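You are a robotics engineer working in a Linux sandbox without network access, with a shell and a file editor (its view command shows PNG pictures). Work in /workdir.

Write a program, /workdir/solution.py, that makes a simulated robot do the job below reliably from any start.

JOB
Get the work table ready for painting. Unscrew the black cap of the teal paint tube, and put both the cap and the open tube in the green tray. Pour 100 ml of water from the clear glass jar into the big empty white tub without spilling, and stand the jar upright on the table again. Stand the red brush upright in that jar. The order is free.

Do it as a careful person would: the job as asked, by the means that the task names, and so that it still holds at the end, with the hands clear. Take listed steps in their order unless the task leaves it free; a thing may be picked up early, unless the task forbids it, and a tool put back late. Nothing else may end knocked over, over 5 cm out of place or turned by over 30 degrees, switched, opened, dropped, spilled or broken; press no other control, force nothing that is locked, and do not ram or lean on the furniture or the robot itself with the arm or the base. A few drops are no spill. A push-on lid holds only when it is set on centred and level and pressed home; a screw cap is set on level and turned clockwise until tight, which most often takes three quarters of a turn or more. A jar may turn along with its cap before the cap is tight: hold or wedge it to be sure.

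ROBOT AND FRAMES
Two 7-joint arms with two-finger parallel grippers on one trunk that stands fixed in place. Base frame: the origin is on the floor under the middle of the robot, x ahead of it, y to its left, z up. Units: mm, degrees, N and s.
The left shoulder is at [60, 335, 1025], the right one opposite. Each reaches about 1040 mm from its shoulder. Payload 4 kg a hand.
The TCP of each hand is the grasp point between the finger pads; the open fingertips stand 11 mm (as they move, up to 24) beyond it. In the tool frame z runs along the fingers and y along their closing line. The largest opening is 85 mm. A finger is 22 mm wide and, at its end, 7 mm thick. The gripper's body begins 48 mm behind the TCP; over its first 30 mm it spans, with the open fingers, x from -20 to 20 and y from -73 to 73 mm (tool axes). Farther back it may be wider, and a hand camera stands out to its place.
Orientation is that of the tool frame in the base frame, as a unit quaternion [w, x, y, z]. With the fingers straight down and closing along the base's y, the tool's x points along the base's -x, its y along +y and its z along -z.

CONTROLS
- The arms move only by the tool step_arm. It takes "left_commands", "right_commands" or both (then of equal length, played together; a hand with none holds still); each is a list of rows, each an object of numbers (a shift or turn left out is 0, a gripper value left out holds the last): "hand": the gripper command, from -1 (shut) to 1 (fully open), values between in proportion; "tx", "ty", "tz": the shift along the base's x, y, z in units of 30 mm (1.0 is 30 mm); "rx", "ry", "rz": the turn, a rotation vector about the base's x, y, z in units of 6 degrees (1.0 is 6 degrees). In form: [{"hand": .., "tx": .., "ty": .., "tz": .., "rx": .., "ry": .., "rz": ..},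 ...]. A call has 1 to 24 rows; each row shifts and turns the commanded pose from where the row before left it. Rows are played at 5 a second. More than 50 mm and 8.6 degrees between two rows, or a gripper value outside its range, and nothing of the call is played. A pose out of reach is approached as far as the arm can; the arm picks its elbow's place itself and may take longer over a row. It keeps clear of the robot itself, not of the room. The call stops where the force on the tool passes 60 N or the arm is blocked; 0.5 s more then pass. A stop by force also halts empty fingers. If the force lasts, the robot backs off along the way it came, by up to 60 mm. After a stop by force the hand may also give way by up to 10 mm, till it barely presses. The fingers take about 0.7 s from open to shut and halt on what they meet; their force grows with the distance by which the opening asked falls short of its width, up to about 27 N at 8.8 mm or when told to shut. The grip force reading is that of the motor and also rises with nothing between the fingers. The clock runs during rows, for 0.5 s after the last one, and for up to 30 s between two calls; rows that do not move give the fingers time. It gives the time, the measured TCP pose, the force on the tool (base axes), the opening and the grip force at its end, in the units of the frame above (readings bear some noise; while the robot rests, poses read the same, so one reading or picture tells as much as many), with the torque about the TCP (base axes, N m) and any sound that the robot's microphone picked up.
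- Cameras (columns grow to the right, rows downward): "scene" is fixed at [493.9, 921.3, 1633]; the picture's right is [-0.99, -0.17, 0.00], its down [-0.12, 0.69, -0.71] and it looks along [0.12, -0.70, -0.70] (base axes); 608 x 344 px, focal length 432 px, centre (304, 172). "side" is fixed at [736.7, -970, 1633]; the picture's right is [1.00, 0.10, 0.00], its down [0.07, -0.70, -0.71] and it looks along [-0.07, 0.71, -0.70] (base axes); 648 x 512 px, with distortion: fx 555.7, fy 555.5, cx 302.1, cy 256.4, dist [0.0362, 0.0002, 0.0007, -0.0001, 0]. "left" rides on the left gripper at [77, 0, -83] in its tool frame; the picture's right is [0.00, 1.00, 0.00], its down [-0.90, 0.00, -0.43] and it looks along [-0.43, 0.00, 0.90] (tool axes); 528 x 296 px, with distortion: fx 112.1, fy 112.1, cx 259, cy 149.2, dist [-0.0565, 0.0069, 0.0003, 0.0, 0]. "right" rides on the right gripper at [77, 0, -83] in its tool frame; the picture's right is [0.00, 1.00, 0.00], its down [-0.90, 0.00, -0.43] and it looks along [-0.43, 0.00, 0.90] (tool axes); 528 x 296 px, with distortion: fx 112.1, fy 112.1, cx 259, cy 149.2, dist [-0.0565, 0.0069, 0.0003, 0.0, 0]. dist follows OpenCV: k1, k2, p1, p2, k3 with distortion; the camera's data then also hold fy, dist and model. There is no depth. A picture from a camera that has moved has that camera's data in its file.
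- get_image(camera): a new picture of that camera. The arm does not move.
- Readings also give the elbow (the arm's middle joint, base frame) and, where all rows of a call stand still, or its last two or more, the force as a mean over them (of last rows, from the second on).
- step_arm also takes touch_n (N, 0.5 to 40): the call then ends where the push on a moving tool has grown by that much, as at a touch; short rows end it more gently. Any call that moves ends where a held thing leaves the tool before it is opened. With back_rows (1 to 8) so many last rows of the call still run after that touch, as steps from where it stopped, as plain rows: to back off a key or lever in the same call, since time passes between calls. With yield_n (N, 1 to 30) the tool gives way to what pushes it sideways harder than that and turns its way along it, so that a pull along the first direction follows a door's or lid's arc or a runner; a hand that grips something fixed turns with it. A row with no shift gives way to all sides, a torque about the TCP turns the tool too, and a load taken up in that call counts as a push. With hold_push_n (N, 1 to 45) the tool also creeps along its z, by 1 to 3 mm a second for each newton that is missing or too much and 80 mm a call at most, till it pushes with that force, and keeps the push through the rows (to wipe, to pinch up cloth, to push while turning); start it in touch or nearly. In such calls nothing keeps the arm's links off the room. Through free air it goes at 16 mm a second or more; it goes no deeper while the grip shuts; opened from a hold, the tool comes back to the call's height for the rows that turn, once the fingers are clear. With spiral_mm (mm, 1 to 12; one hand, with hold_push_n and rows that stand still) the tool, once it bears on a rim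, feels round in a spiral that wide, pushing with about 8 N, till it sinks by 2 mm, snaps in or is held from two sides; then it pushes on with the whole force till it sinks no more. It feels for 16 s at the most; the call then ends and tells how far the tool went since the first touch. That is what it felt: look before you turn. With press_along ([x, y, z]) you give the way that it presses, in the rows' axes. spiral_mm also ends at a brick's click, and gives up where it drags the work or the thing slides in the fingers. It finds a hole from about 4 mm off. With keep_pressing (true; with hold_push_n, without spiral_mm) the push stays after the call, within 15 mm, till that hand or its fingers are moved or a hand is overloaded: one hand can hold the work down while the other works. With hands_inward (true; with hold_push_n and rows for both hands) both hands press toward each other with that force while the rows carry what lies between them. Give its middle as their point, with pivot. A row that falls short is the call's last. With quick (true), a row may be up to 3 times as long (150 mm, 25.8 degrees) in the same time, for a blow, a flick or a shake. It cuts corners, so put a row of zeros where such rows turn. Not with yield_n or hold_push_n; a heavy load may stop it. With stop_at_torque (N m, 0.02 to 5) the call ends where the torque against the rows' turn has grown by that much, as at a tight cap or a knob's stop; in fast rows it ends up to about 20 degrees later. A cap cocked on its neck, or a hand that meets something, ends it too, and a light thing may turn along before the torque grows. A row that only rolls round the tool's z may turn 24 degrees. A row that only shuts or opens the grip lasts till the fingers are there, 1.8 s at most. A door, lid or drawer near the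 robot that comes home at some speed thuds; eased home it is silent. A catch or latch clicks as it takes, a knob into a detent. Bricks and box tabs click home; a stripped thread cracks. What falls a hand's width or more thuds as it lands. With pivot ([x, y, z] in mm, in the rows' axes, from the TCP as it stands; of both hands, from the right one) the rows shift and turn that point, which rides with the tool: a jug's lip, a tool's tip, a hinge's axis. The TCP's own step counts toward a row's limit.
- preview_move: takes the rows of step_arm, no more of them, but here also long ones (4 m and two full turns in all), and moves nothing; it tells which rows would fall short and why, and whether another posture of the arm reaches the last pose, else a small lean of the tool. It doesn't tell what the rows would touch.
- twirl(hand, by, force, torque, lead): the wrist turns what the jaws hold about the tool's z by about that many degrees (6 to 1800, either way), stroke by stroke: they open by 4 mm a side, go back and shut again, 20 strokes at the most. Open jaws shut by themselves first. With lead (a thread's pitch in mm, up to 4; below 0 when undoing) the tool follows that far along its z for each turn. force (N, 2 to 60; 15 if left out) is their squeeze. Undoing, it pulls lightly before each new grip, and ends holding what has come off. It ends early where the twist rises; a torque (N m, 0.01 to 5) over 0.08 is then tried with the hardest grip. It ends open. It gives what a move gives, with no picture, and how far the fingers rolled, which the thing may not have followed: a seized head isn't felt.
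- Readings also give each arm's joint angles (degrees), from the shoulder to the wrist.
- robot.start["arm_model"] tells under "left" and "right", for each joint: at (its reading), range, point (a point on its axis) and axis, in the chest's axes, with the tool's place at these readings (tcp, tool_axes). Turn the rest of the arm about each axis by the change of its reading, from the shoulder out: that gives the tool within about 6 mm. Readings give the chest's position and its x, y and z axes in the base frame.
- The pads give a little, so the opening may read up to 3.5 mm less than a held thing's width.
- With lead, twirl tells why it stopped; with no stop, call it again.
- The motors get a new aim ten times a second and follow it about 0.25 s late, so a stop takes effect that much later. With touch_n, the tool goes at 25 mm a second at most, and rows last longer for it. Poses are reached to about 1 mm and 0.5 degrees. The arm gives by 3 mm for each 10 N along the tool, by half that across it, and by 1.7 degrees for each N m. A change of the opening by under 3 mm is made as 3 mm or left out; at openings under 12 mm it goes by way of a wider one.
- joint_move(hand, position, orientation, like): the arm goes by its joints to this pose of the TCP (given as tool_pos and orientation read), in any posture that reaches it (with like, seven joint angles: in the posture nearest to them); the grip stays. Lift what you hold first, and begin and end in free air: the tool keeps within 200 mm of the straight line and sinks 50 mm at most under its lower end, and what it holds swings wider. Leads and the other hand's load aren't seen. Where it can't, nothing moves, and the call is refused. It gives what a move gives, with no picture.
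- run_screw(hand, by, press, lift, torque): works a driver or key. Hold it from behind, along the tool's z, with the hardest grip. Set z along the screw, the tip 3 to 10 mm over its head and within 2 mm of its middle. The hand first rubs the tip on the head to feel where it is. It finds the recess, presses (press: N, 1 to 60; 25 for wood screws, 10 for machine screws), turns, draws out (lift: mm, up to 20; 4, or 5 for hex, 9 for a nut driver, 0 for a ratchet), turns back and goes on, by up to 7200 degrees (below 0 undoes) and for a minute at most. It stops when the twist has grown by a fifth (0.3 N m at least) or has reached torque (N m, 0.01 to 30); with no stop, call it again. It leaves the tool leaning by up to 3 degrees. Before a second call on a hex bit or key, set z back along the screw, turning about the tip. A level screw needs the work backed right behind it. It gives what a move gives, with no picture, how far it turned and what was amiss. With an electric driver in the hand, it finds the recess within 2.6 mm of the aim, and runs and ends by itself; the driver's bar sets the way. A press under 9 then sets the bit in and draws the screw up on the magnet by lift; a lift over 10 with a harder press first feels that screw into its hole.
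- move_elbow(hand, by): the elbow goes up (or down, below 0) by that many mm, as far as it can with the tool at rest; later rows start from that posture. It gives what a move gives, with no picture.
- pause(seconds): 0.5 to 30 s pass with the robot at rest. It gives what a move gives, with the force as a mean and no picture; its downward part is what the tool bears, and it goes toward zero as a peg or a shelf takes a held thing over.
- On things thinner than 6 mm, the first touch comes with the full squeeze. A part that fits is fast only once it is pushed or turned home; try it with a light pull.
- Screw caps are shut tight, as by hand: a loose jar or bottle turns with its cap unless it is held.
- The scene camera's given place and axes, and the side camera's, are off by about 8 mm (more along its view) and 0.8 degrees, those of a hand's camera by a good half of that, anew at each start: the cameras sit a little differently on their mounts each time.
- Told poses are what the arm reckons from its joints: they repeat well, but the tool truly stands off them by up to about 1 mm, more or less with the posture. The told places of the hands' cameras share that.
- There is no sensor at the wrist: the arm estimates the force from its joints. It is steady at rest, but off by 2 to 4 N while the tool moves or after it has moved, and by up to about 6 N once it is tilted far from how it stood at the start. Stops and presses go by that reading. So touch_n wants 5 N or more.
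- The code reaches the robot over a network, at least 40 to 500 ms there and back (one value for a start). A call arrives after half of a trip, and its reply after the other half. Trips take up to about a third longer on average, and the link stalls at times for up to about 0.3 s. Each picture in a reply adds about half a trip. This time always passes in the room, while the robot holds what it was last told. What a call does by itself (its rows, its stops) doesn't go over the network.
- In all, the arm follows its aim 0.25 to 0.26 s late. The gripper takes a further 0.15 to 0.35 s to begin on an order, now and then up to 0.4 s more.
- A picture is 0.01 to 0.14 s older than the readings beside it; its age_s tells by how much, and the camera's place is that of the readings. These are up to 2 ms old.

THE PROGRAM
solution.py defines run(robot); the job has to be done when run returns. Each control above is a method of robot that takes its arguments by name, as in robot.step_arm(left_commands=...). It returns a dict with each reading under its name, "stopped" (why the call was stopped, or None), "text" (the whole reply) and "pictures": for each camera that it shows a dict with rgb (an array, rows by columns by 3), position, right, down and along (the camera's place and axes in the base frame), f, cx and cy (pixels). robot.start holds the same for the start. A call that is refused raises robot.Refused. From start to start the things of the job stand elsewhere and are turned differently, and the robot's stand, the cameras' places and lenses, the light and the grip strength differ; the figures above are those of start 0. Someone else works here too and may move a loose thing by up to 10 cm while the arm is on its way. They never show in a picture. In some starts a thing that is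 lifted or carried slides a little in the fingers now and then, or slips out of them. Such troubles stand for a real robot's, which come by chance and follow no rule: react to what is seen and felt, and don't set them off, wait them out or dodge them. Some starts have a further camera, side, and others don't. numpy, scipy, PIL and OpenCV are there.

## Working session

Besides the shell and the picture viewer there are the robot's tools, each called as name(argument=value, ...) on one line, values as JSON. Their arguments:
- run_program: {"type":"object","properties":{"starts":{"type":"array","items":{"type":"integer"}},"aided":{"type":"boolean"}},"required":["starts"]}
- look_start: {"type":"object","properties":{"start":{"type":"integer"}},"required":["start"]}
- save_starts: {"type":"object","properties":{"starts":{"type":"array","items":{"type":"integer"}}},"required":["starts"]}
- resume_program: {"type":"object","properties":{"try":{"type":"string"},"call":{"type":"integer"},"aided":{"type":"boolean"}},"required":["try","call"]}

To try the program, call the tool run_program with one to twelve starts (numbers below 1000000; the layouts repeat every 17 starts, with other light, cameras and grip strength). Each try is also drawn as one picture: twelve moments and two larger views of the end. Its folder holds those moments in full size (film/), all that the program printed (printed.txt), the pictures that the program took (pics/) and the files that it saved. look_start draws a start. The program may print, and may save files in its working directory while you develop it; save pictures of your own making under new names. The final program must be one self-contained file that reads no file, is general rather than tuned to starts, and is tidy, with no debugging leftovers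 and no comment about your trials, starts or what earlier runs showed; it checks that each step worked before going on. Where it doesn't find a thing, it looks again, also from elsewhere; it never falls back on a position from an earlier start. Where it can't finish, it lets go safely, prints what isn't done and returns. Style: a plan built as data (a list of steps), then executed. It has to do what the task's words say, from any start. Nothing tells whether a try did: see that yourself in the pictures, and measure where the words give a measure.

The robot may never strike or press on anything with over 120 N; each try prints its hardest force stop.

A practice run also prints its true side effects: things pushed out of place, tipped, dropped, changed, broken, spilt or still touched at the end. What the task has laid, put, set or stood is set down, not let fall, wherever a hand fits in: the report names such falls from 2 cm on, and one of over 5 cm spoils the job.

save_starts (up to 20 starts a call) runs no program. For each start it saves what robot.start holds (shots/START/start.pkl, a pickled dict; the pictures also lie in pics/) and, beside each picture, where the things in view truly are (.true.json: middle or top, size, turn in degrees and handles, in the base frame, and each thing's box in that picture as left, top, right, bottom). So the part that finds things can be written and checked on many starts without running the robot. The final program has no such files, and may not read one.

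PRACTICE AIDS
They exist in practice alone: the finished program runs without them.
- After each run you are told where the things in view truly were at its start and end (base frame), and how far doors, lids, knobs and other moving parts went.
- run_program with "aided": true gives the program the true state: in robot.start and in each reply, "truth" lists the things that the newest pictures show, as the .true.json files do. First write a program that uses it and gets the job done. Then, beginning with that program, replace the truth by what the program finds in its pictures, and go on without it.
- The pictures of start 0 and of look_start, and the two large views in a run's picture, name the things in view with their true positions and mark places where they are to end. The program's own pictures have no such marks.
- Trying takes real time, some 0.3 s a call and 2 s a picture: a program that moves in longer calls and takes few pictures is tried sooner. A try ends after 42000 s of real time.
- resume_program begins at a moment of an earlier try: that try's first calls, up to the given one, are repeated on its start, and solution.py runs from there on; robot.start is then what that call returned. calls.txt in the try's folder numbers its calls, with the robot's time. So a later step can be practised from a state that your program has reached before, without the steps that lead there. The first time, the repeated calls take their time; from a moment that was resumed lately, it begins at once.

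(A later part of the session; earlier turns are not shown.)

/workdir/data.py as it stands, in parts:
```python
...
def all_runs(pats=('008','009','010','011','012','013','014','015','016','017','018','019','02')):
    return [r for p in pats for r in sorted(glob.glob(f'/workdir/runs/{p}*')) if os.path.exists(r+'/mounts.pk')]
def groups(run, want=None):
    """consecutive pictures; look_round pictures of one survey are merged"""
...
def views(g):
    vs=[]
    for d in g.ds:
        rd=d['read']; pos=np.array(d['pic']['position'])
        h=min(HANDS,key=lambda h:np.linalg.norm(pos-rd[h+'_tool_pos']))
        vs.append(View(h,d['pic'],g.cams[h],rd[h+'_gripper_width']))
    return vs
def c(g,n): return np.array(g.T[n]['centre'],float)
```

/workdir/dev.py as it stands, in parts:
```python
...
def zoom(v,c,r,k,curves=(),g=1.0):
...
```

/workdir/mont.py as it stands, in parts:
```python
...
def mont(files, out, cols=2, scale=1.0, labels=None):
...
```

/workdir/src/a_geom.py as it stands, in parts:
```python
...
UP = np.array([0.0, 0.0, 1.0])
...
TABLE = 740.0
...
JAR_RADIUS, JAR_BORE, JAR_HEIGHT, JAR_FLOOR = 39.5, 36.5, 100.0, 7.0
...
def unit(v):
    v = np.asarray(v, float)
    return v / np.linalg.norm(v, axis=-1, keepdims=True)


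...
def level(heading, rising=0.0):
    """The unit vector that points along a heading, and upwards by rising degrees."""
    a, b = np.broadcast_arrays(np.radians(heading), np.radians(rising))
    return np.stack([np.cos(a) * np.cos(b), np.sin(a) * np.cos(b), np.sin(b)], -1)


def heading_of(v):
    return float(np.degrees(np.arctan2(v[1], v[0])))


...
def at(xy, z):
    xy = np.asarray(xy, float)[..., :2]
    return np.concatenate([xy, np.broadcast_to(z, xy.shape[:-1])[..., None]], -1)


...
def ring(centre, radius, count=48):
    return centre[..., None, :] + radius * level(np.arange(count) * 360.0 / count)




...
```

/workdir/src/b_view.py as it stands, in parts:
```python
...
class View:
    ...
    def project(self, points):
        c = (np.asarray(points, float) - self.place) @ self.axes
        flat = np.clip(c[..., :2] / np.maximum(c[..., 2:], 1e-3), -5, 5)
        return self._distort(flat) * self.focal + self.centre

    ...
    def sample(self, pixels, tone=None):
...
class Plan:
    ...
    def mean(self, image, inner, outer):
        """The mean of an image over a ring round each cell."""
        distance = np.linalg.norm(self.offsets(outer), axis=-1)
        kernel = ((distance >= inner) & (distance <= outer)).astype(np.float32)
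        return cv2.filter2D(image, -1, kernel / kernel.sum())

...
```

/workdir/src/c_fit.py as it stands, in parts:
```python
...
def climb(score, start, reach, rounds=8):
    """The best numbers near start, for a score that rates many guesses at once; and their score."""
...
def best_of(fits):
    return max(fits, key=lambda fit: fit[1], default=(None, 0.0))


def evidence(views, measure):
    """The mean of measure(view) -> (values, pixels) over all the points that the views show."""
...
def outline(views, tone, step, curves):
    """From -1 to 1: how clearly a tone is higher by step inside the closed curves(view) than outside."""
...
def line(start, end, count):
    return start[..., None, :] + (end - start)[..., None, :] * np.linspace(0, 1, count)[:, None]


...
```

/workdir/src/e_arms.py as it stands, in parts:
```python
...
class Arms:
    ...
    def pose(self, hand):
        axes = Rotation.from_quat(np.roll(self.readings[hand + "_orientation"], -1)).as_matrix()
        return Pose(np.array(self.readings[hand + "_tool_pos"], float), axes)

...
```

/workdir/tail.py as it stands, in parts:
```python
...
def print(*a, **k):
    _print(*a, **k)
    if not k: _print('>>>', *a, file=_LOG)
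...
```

View /workdir/v/a.png

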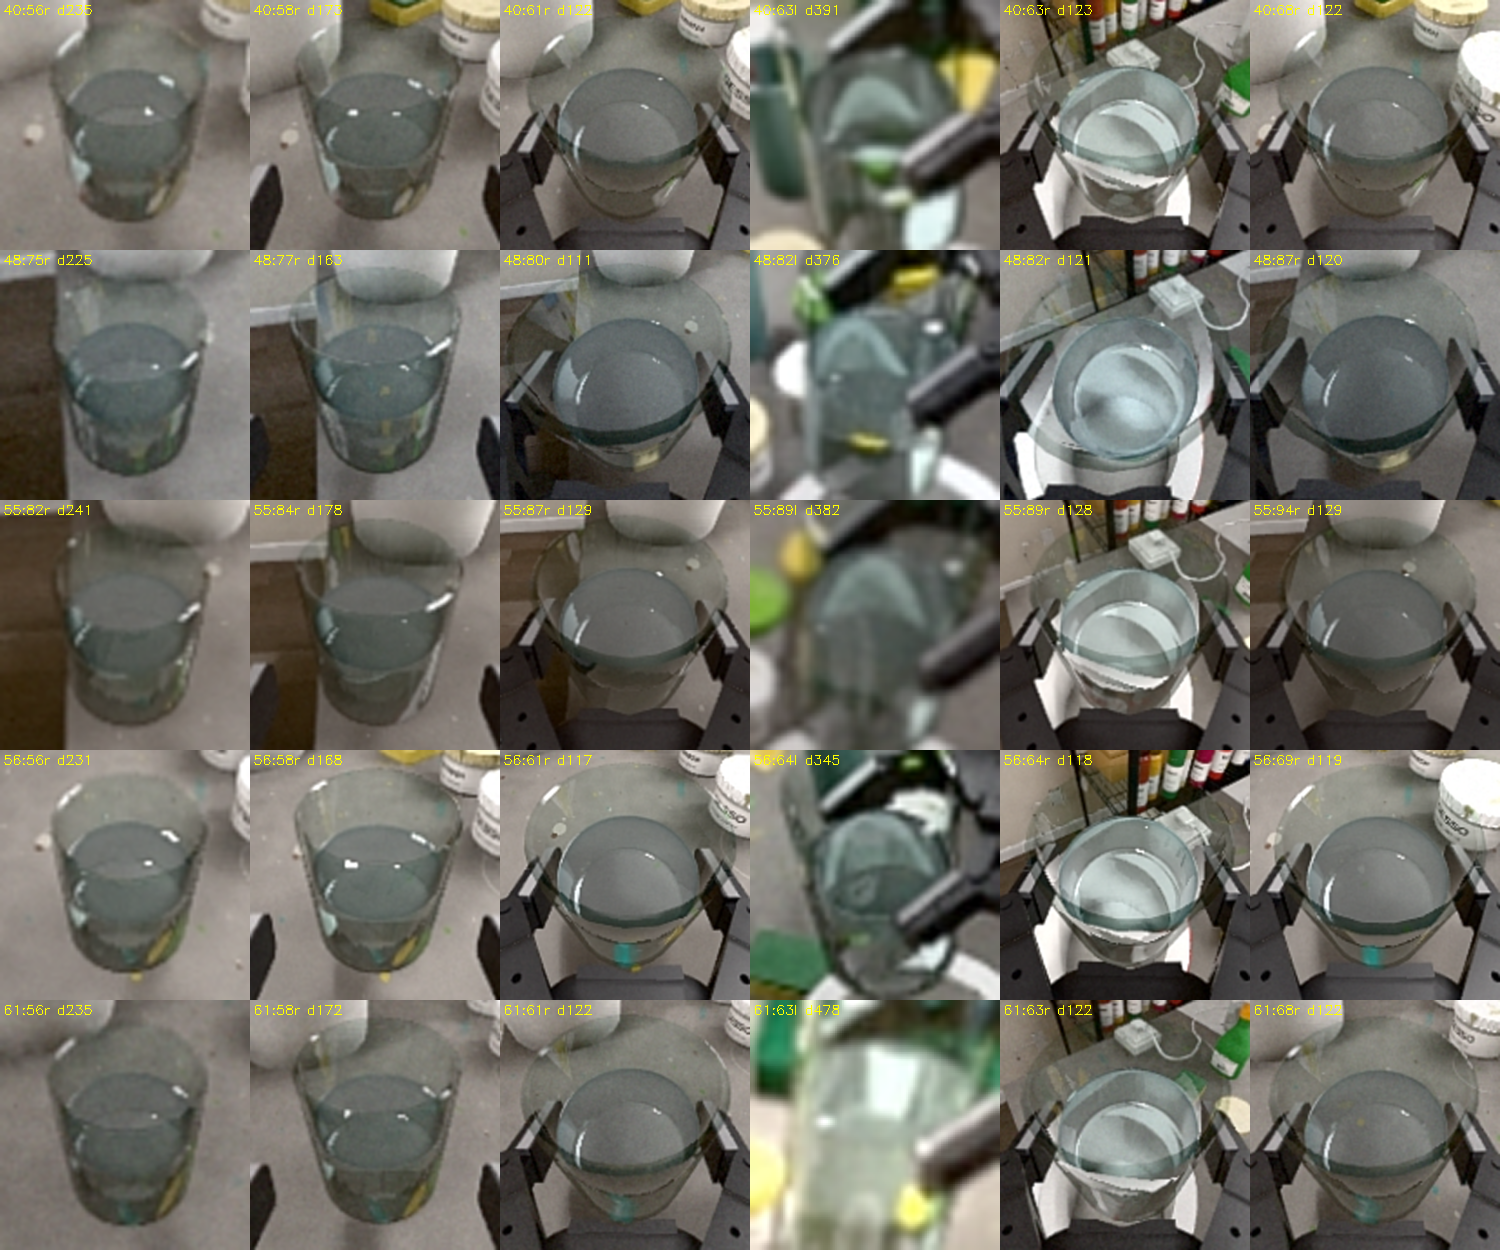

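```bash
cd /workdir && cat > e7.py <<'EOF'
from data import *
from multiprocessing import Pool
def disc(vs,start,reach,R=JAR_BORE):
    f=lambda g: outline(vs,"blue",0.12,lambda v: ring(at(g,TABLE+g[:,2]),R,96))
    return climb(f,start,reach,10)
def one(r):
    gs=groups(r); i=[k for k,g in enumerate(gs) if g.who=='gauge']
    if not i: return None
    i=i[0]; p=c(gs[i-1],'jar'); sv=views(gs[0])[:8]; out=gs[0].tag.ljust(9)
    a,b,h=views(gs[i-2]),views(gs[i-1]),views(gs[i])
    hd=unit(at(gs[i].pose['right'].axes[:,2],0))
    for name,vs in (('surv',sv),('far',a),('near',b),('two',a+b),('all',sv+a+b),('hand',h)):
        g,q=disc(vs,[*p[:2],63],[4,4,5]); g2,q2=disc(vs,[*p[:2],63],[0,0,5])
        out+=' |%s %4.1f %4.1f (%4.1f) q%.2f'%(name,(at(g,0)-at(p,0))@hd,g[2],g2[2],q)
    return out
with Pool(2) as p:
    for o in p.imap(one,all_runs(('009','011'))):
        if o: print(o)
EOF
OMP_NUM_THREADS=1 python3 e7.py
```

```text
009/40:2  |surv -0.9 62.0 (61.6) q0.57 |far  6.5 57.1 (63.9) q0.47 |near  2.8 60.1 (62.7) q0.48 |two  4.0 59.5 (63.0) q0.47 |all -0.5 63.0 (62.4) q0.53 |hand  0.5 63.0 (63.7) q0.52
009/41:2  |surv -0.8 63.0 (65.0) q0.53 |far -4.3 67.6 (62.4) q0.61 |near -3.3 65.7 (62.5) q0.61 |two -3.4 66.0 (62.4) q0.61 |all -1.3 63.8 (63.6) q0.54 |hand -2.0 64.8 (62.7) q0.44
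009/42:2  |surv -1.7 62.4 (62.2) q0.67 |far  1.0 63.0 (64.1) q0.63 |near  1.2 62.1 (63.7) q0.60 |two  1.2 62.4 (63.6) q0.62 |all -1.0 63.9 (63.3) q0.65 |hand  2.4 62.4 (64.3) q0.47
009/43:2  |surv  0.0 66.7 (66.6) q0.57 |far  5.0 59.8 (66.7) q0.50 |near  2.3 62.0 (64.2) q0.53 |two  2.2 62.3 (64.9) q0.51 |all -0.1 65.6 (65.7) q0.54 |hand  5.5 61.0 (70.2) q0.55
011/40:4  |surv -0.8 61.9 (62.1) q0.58 |far  4.7 58.9 (64.1) q0.45 |near  3.8 60.2 (63.1) q0.50 |two  3.8 60.1 (63.4) q0.47 |all -0.7 62.9 (62.5) q0.54 |hand  0.2 63.7 (63.0) q0.52
011/48:4  |surv  0.4 64.4 (65.5) q0.67 |far -2.3 64.5 (61.6) q0.71 |near -2.1 63.6 (61.5) q0.70 |two -2.0 63.7 (61.4) q0.71 |all -0.4 62.9 (63.0) q0.66 |hand  0.0 61.5 (61.8) q0.57
011/49:4  |surv -2.0 63.6 (64.2) q0.56 |far -1.0 58.9 (57.4) q0.52 |near -2.2 60.5 (58.7) q0.60 |two -2.3 60.5 (58.4) q0.56 |all -2.3 62.3 (61.4) q0.54 |hand  1.5 58.9 (60.4) q0.54
011/52:4  |surv -0.2 63.0 (62.9) q0.55 |far  0.0 63.6 (63.8) q0.47 |near  1.9 62.0 (63.7) q0.45 |two  0.6 63.0 (63.8) q0.46 |all  0.1 63.1 (63.3) q0.53 |hand  0.8 63.5 (64.4) q0.50
011/53:4  |surv -0.6 66.4 (65.9) q0.52 |far  2.8 61.9 (64.4) q0.48 |near  1.4 61.0 (62.9) q0.48 |two  1.9 61.3 (63.2) q0.47 |all -0.7 65.2 (64.8) q0.50 |hand  2.4 60.6 (63.1) q0.58
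011/54:4  |surv  0.7 62.3 (63.4) q0.61 |far -2.9 68.3 (64.8) q0.60 |near -2.6 66.6 (63.7) q0.62 |two -2.2 66.5 (64.0) q0.60 |all  0.7 62.8 (64.0) q0.59 |hand -1.7 65.6 (64.6) q0.48
011/55:4  |surv -1.0 63.9 (65.4) q0.67 |far -1.5 64.9 (63.0) q0.66 |near  0.3 62.2 (62.1) q0.66 |two  0.0 62.9 (62.4) q0.66 |all -1.2 64.4 (64.0) q0.64 |hand  3.1 60.6 (63.0) q0.65
011/56:4  |surv -0.7 63.2 (62.8) q0.52 |far  2.3 60.7 (63.4) q0.53 |near -0.9 63.3 (62.5) q0.54 |two  2.5 60.2 (62.9) q0.53 |all -0.4 63.1 (62.8) q0.52 |hand  1.1 62.2 (62.8) q0.50
011/58:4  |surv -0.9 63.2 (64.3) q0.63 |far  0.8 61.5 (62.3) q0.59 |near  0.8 61.0 (61.6) q0.58 |two  1.1 60.8 (61.9) q0.58 |all -0.7 63.1 (62.6) q0.60 |hand  4.7 59.5 (63.1) q0.46
011/59:4  |surv -2.7 62.1 (64.7) q0.63 |far -1.7 64.2 (62.0) q0.52 |near -0.9 62.2 (61.5) q0.54 |two -0.5 62.0 (61.6) q0.53 |all -1.9 63.5 (63.3) q0.59 |hand  2.0 61.0 (63.1) q0.50
011/60:4  |surv -0.8 63.2 (63.3) q0.57 |far  1.9 61.8 (64.3) q0.61 |near  2.2 62.3 (64.4) q0.61 |two  2.1 62.1 (64.5) q0.61 |all -0.3 64.2 (64.2) q0.57 |hand  2.0 62.7 (65.0) q0.52
011/61:4  |surv -0.8 65.4 (65.8) q0.52 |far -1.6 63.3 (61.7) q0.53 |near  0.5 60.2 (60.7) q0.54 |two -0.1 61.0 (61.0) q0.53 |all -1.3 63.7 (63.0) q0.50 |hand -0.6 62.5 (61.9) q0.48
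```

```bash
cd /workdir && cat > e8.py <<'EOF'
from data import *
ims=[]
for r in all_runs(sys.argv[1:]):
    gs=groups(r); i=[k for k,g in enumerate(gs) if g.who=='gauge'][0]
    g=gs[i-1]; v=views(g)[0]; p=c(g,'jar'); px=v.project(p); f=at(p,TABLE)
    ims.append(zoom(v,px,45,4,g=0.8))
    ims.append(zoom(v,px,45,4,[v.project(ring(f,39.5,24)),v.project(ring(f+100*UP,39.5,24)),v.project(ring(f+63*UP,36.5,24))],g=0.8))
    keep=v.rgb
    for t,k in (('blue',700),('green',900)):
        v.rgb=np.repeat((100+k*v.tones[t])[...,None],3,-1); ims.append(zoom(v,px,45,4))
    v.rgb=keep
mont(ims,'v/a.png',4,1)
EOF
python3 e8.py 011_start40 011_start49 011_start54 011_start55
```

```text
(no output)
```

View /workdir/v/a.png

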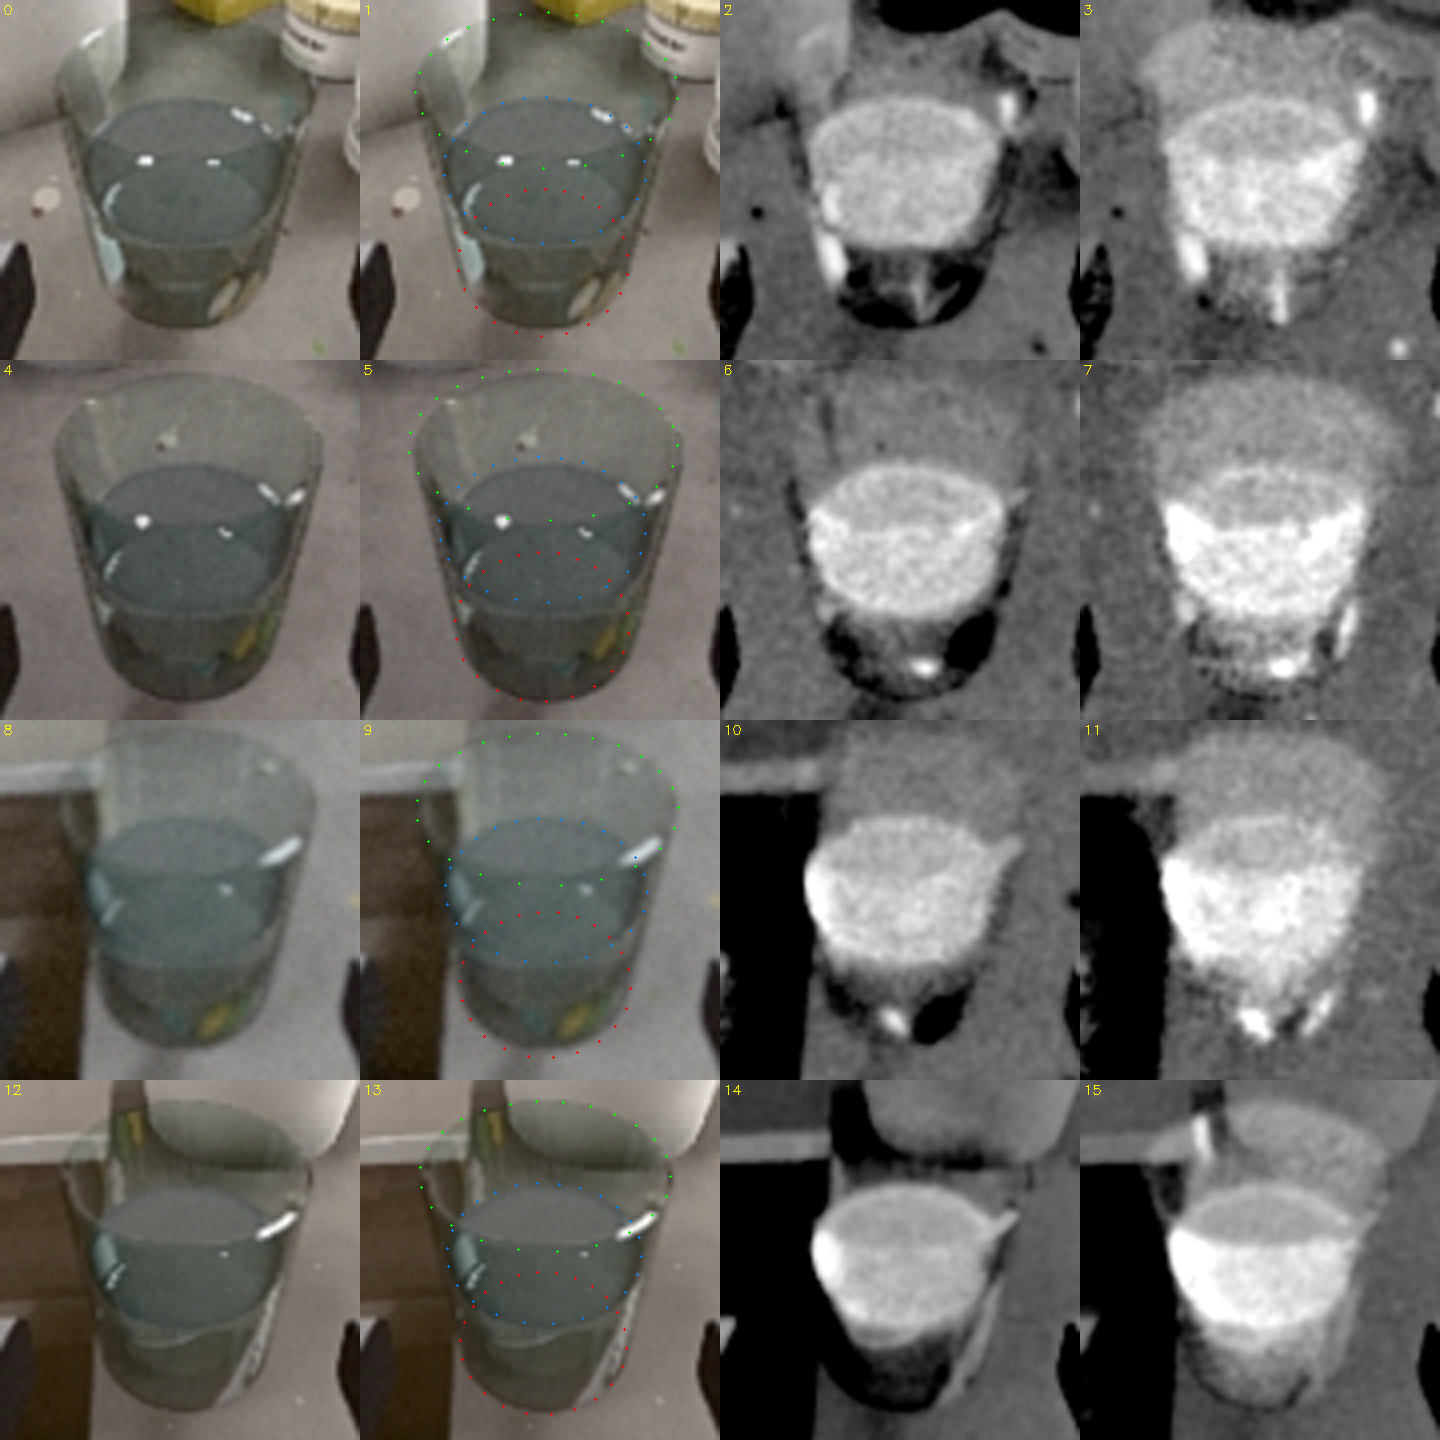

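```bash
cd /workdir && cat > e7.py <<'EOF'
from data import *
from multiprocessing import Pool
def front(view,centre,radius,half=50):
    d=view.place-centre; h=np.degrees(np.arctan2(d[...,1],d[...,0]))
    return centre[...,None,:]+radius*level(h[...,None]+np.linspace(-half,half,25))
def edge(vs,tone,step,curves):
    def measure(view):
        pixels=view.project(curves(view)); along=np.gradient(pixels,axis=-2)
        out=1.3*unit(along[...,::-1]*[1,-1]+1e-9)
        out*=np.sign((out*(pixels-pixels.mean(-2,keepdims=True))).sum((-1,-2),keepdims=True))
        return np.tanh((view.sample(pixels-out,tone)-view.sample(pixels+out,tone))/step),pixels
    return evidence(vs,measure)
def fit(vs,p,dz,R=JAR_BORE,Rr=JAR_BORE,w=(1,.5,0)):
    def f(g):
        foot=at(g,TABLE+g[:,2])
        return (w[0]*outline(vs,"blue",0.2,lambda v: ring(foot+g[:,3:]*UP,R,96))
          +w[1]*edge(vs,"light",0.3,lambda v: front(v,foot+100*UP,Rr,40))
          +w[2]*edge(vs,"dark",0.4,lambda v: front(v,foot,38,40)))
    g,q=best_of(climb(f,[*p[:2],0,l],[2,2,dz,2],14) for l in (60,63,66))
    return g,q
def one(r):
    gs=groups(r); i=[k for k,g in enumerate(gs) if g.who=='gauge']
    if not i: return None
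    i=i[0]; p=c(gs[i-1],'jar'); out=gs[0].tag.ljust(9)
    a,b,h=views(gs[i-2]),views(gs[i-1]),views(gs[i])
    hd=unit(at(gs[i].pose['right'].axes[:,2],0))
    for dz,w in ((0,(1,.5,0)),(2,(1,.5,0)),(2,(1,.5,.5))):
      for name,vs in (('far',a),('near',b)):
        g,q=fit(vs,p,dz,w=w)
        out+=' |%s %4.1f %4.1f %4.1f'%(name,(at(g,0)-at(p,0))@hd,g[2],g[3])
      out+='|'
    return out
with Pool(2) as p:
    for o in p.imap(one,all_runs(('009','011'))):
        if o: print(o)
EOF
OMP_NUM_THREADS=1 python3 e7.py
```

```text
009/40:2  |far -0.3  0.0 64.0 |near -1.8  0.0 65.3| |far  2.7 -4.5 65.4 |near  0.4 -2.5 65.5| |far  1.1 -2.4 65.1 |near  1.7 -4.4 65.7|
009/41:2  |far -3.3  0.0 66.3 |near -4.0  0.0 66.5| |far -5.1  2.7 65.9 |near -5.6  3.5 64.9| |far -2.0 -1.4 66.2 |near -2.8 -0.8 66.2|
009/42:2  |far  0.1  0.0 64.0 |near -1.8  0.0 65.2| |far  0.9 -1.3 64.3 |near -3.8  5.8 61.4| |far  1.4 -1.9 64.2 |near  1.2 -2.9 65.1|
009/43:2  |far  1.4  0.0 63.6 |near -1.0  0.0 65.3| |far -3.7  6.3 64.0 |near -0.6 -0.5 65.3| |far  5.1 -4.5 63.5 |near  2.7 -4.1 65.6|
011/40:4  |far  0.1  0.0 63.9 |near -3.0  0.0 65.4| |far  1.4 -1.9 64.3 |near -2.1 -1.2 65.8| |far  0.6 -0.8 64.0 |near -1.0  3.1 60.5|
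011/48:4  |far -4.0  0.0 66.3 |near -1.8  0.0 63.3| |far -3.5 -0.9 66.7 |near -1.2 -0.7 63.4| |far -0.2 -4.6 66.4 |near -1.3 -0.7 63.5|
011/49:4  |far -3.0  0.0 60.9 |near -4.2  0.0 62.4| |far -4.4  2.3 60.5 |near -2.2 -3.1 63.5| |far -1.4 -1.6 60.7 |near -0.7 -4.5 63.6|
011/52:4  |far  0.1  0.0 63.4 |near -2.6  0.0 65.5| |far -1.5  2.5 62.9 |near -2.3 -0.4 65.7| |far  0.7  0.7 62.1 |near -0.0  2.0 61.7|
011/53:4  |far -0.9  0.0 66.4 |near -2.7  0.0 65.3| |far -1.8  1.3 66.3 |near  0.8 -4.3 65.9| |far  0.8 -2.2 66.8 |near  1.4 -5.0 66.0|
011/54:4  |far  0.5  0.0 64.3 |near  0.4  0.0 63.7| |far -3.4  5.1 63.9 |near -1.0  1.4 63.6| |far  2.6 -2.5 64.5 |near  1.6 -0.9 63.6|
011/55:4  |far -3.2  0.0 66.4 |near -2.4  0.0 64.3| |far  0.1 -4.5 67.8 |near -6.3  4.5 63.4| |far  1.8 -6.3 67.6 |near -2.4  0.3 63.9|
011/56:4  |far -0.6  0.0 64.0 |near -2.8  0.0 64.9| |far  1.1 -2.5 64.4 |near -0.6 -2.3 65.4| |far  1.2 -2.2 64.2 |near  2.5 -5.4 65.7|
011/58:4  |far -2.9  0.0 64.5 |near -2.7  0.0 63.8| |far -5.6  3.9 64.0 |near -4.6  2.2 63.4| |far  1.8 -6.4 66.5 |near -0.0 -2.8 64.2|
011/59:4  |far -2.0  0.0 63.9 |near -0.3  0.0 61.7| |far -3.7  2.1 63.7 |near -3.8 -0.0 64.8| |far  1.2 -3.8 64.0 |near  0.8 -2.5 63.3|
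011/60:4  |far  1.3  0.0 62.3 |near -0.3  0.0 64.7| |far  2.1 -1.1 62.7 |near  0.6 -1.6 65.4| |far  4.5 -4.0 62.8 |near  3.8 -4.8 65.7|
011/61:4  |far -1.4  0.0 62.3 |near -1.7  0.0 62.3| |far -3.2  2.7 62.0 |near -2.4  0.8 62.3| |far -1.9  1.2 61.8 |near -1.4  0.3 61.8|
```

```bash
cd /workdir && cat > plot.py <<'EOF'
import numpy as np, cv2
def plot(x,ys,W=480,H=200,title='',yr=None,ticks=10):
    im=np.full((H,W,3),255,np.uint8); cols=[(200,0,0),(0,150,0),(0,0,0),(0,0,220),(200,0,200),(0,150,200)]
    lo,hi=yr or (min(np.min(y) for y in ys),max(np.max(y) for y in ys))
    X=lambda v:((np.asarray(v)-x[0])/(x[-1]-x[0])*(W-1)); Y=lambda v:(H-1-(np.asarray(v)-lo)/(hi-lo+1e-9)*(H-1))
    for t in np.arange(np.ceil(x[0]/ticks)*ticks,x[-1],ticks):
        cv2.line(im,(int(X(t)),0),(int(X(t)),H),(220,220,220)); cv2.putText(im,'%g'%t,(int(X(t))+1,H-3),0,0.33,(90,90,90))
    for k,y in enumerate(ys): cv2.polylines(im,[np.round(np.stack([X(x),Y(y)],-1)*16).astype(np.int32)],False,cols[k%6],1,cv2.LINE_AA,4)
    cv2.putText(im,title,(3,12),0,0.42,(0,0,200)); cv2.rectangle(im,(0,0),(W-1,H-1),(0,0,0)); return im
EOF
cat > e9.py <<'EOF'
from data import *
from plot import plot
ims=[]
for r in all_runs(('011',)):
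    gs=groups(r); i=[k for k,g in enumerate(gs) if g.who=='gauge'][0]
    for g in gs[i-2:i]:
        v=views(g)[0]; p=c(g,'jar'); z=np.arange(-15,125,0.25)
        pts=at(p,TABLE)+z[:,None,None]*UP+36.5*level(heading_of(v.place-p)+np.linspace(-30,30,31))
        l=np.log(np.maximum(v.sample(v.project(pts)),1)+8); l=np.median(l,1)
        b,gr,li=l[:,2]-l[:,0],l[:,1]-l[:,0],l[:,1]
        ims.append(plot(z,[b-b[0],gr-gr[0],(li-li[0])/2.5],370,170,g.tag,(-0.35,0.3)))
mont(ims,'v/a.png',4,1,labels=['']*len(ims))
EOF
python3 e9.py
```

```text
(no output)
```

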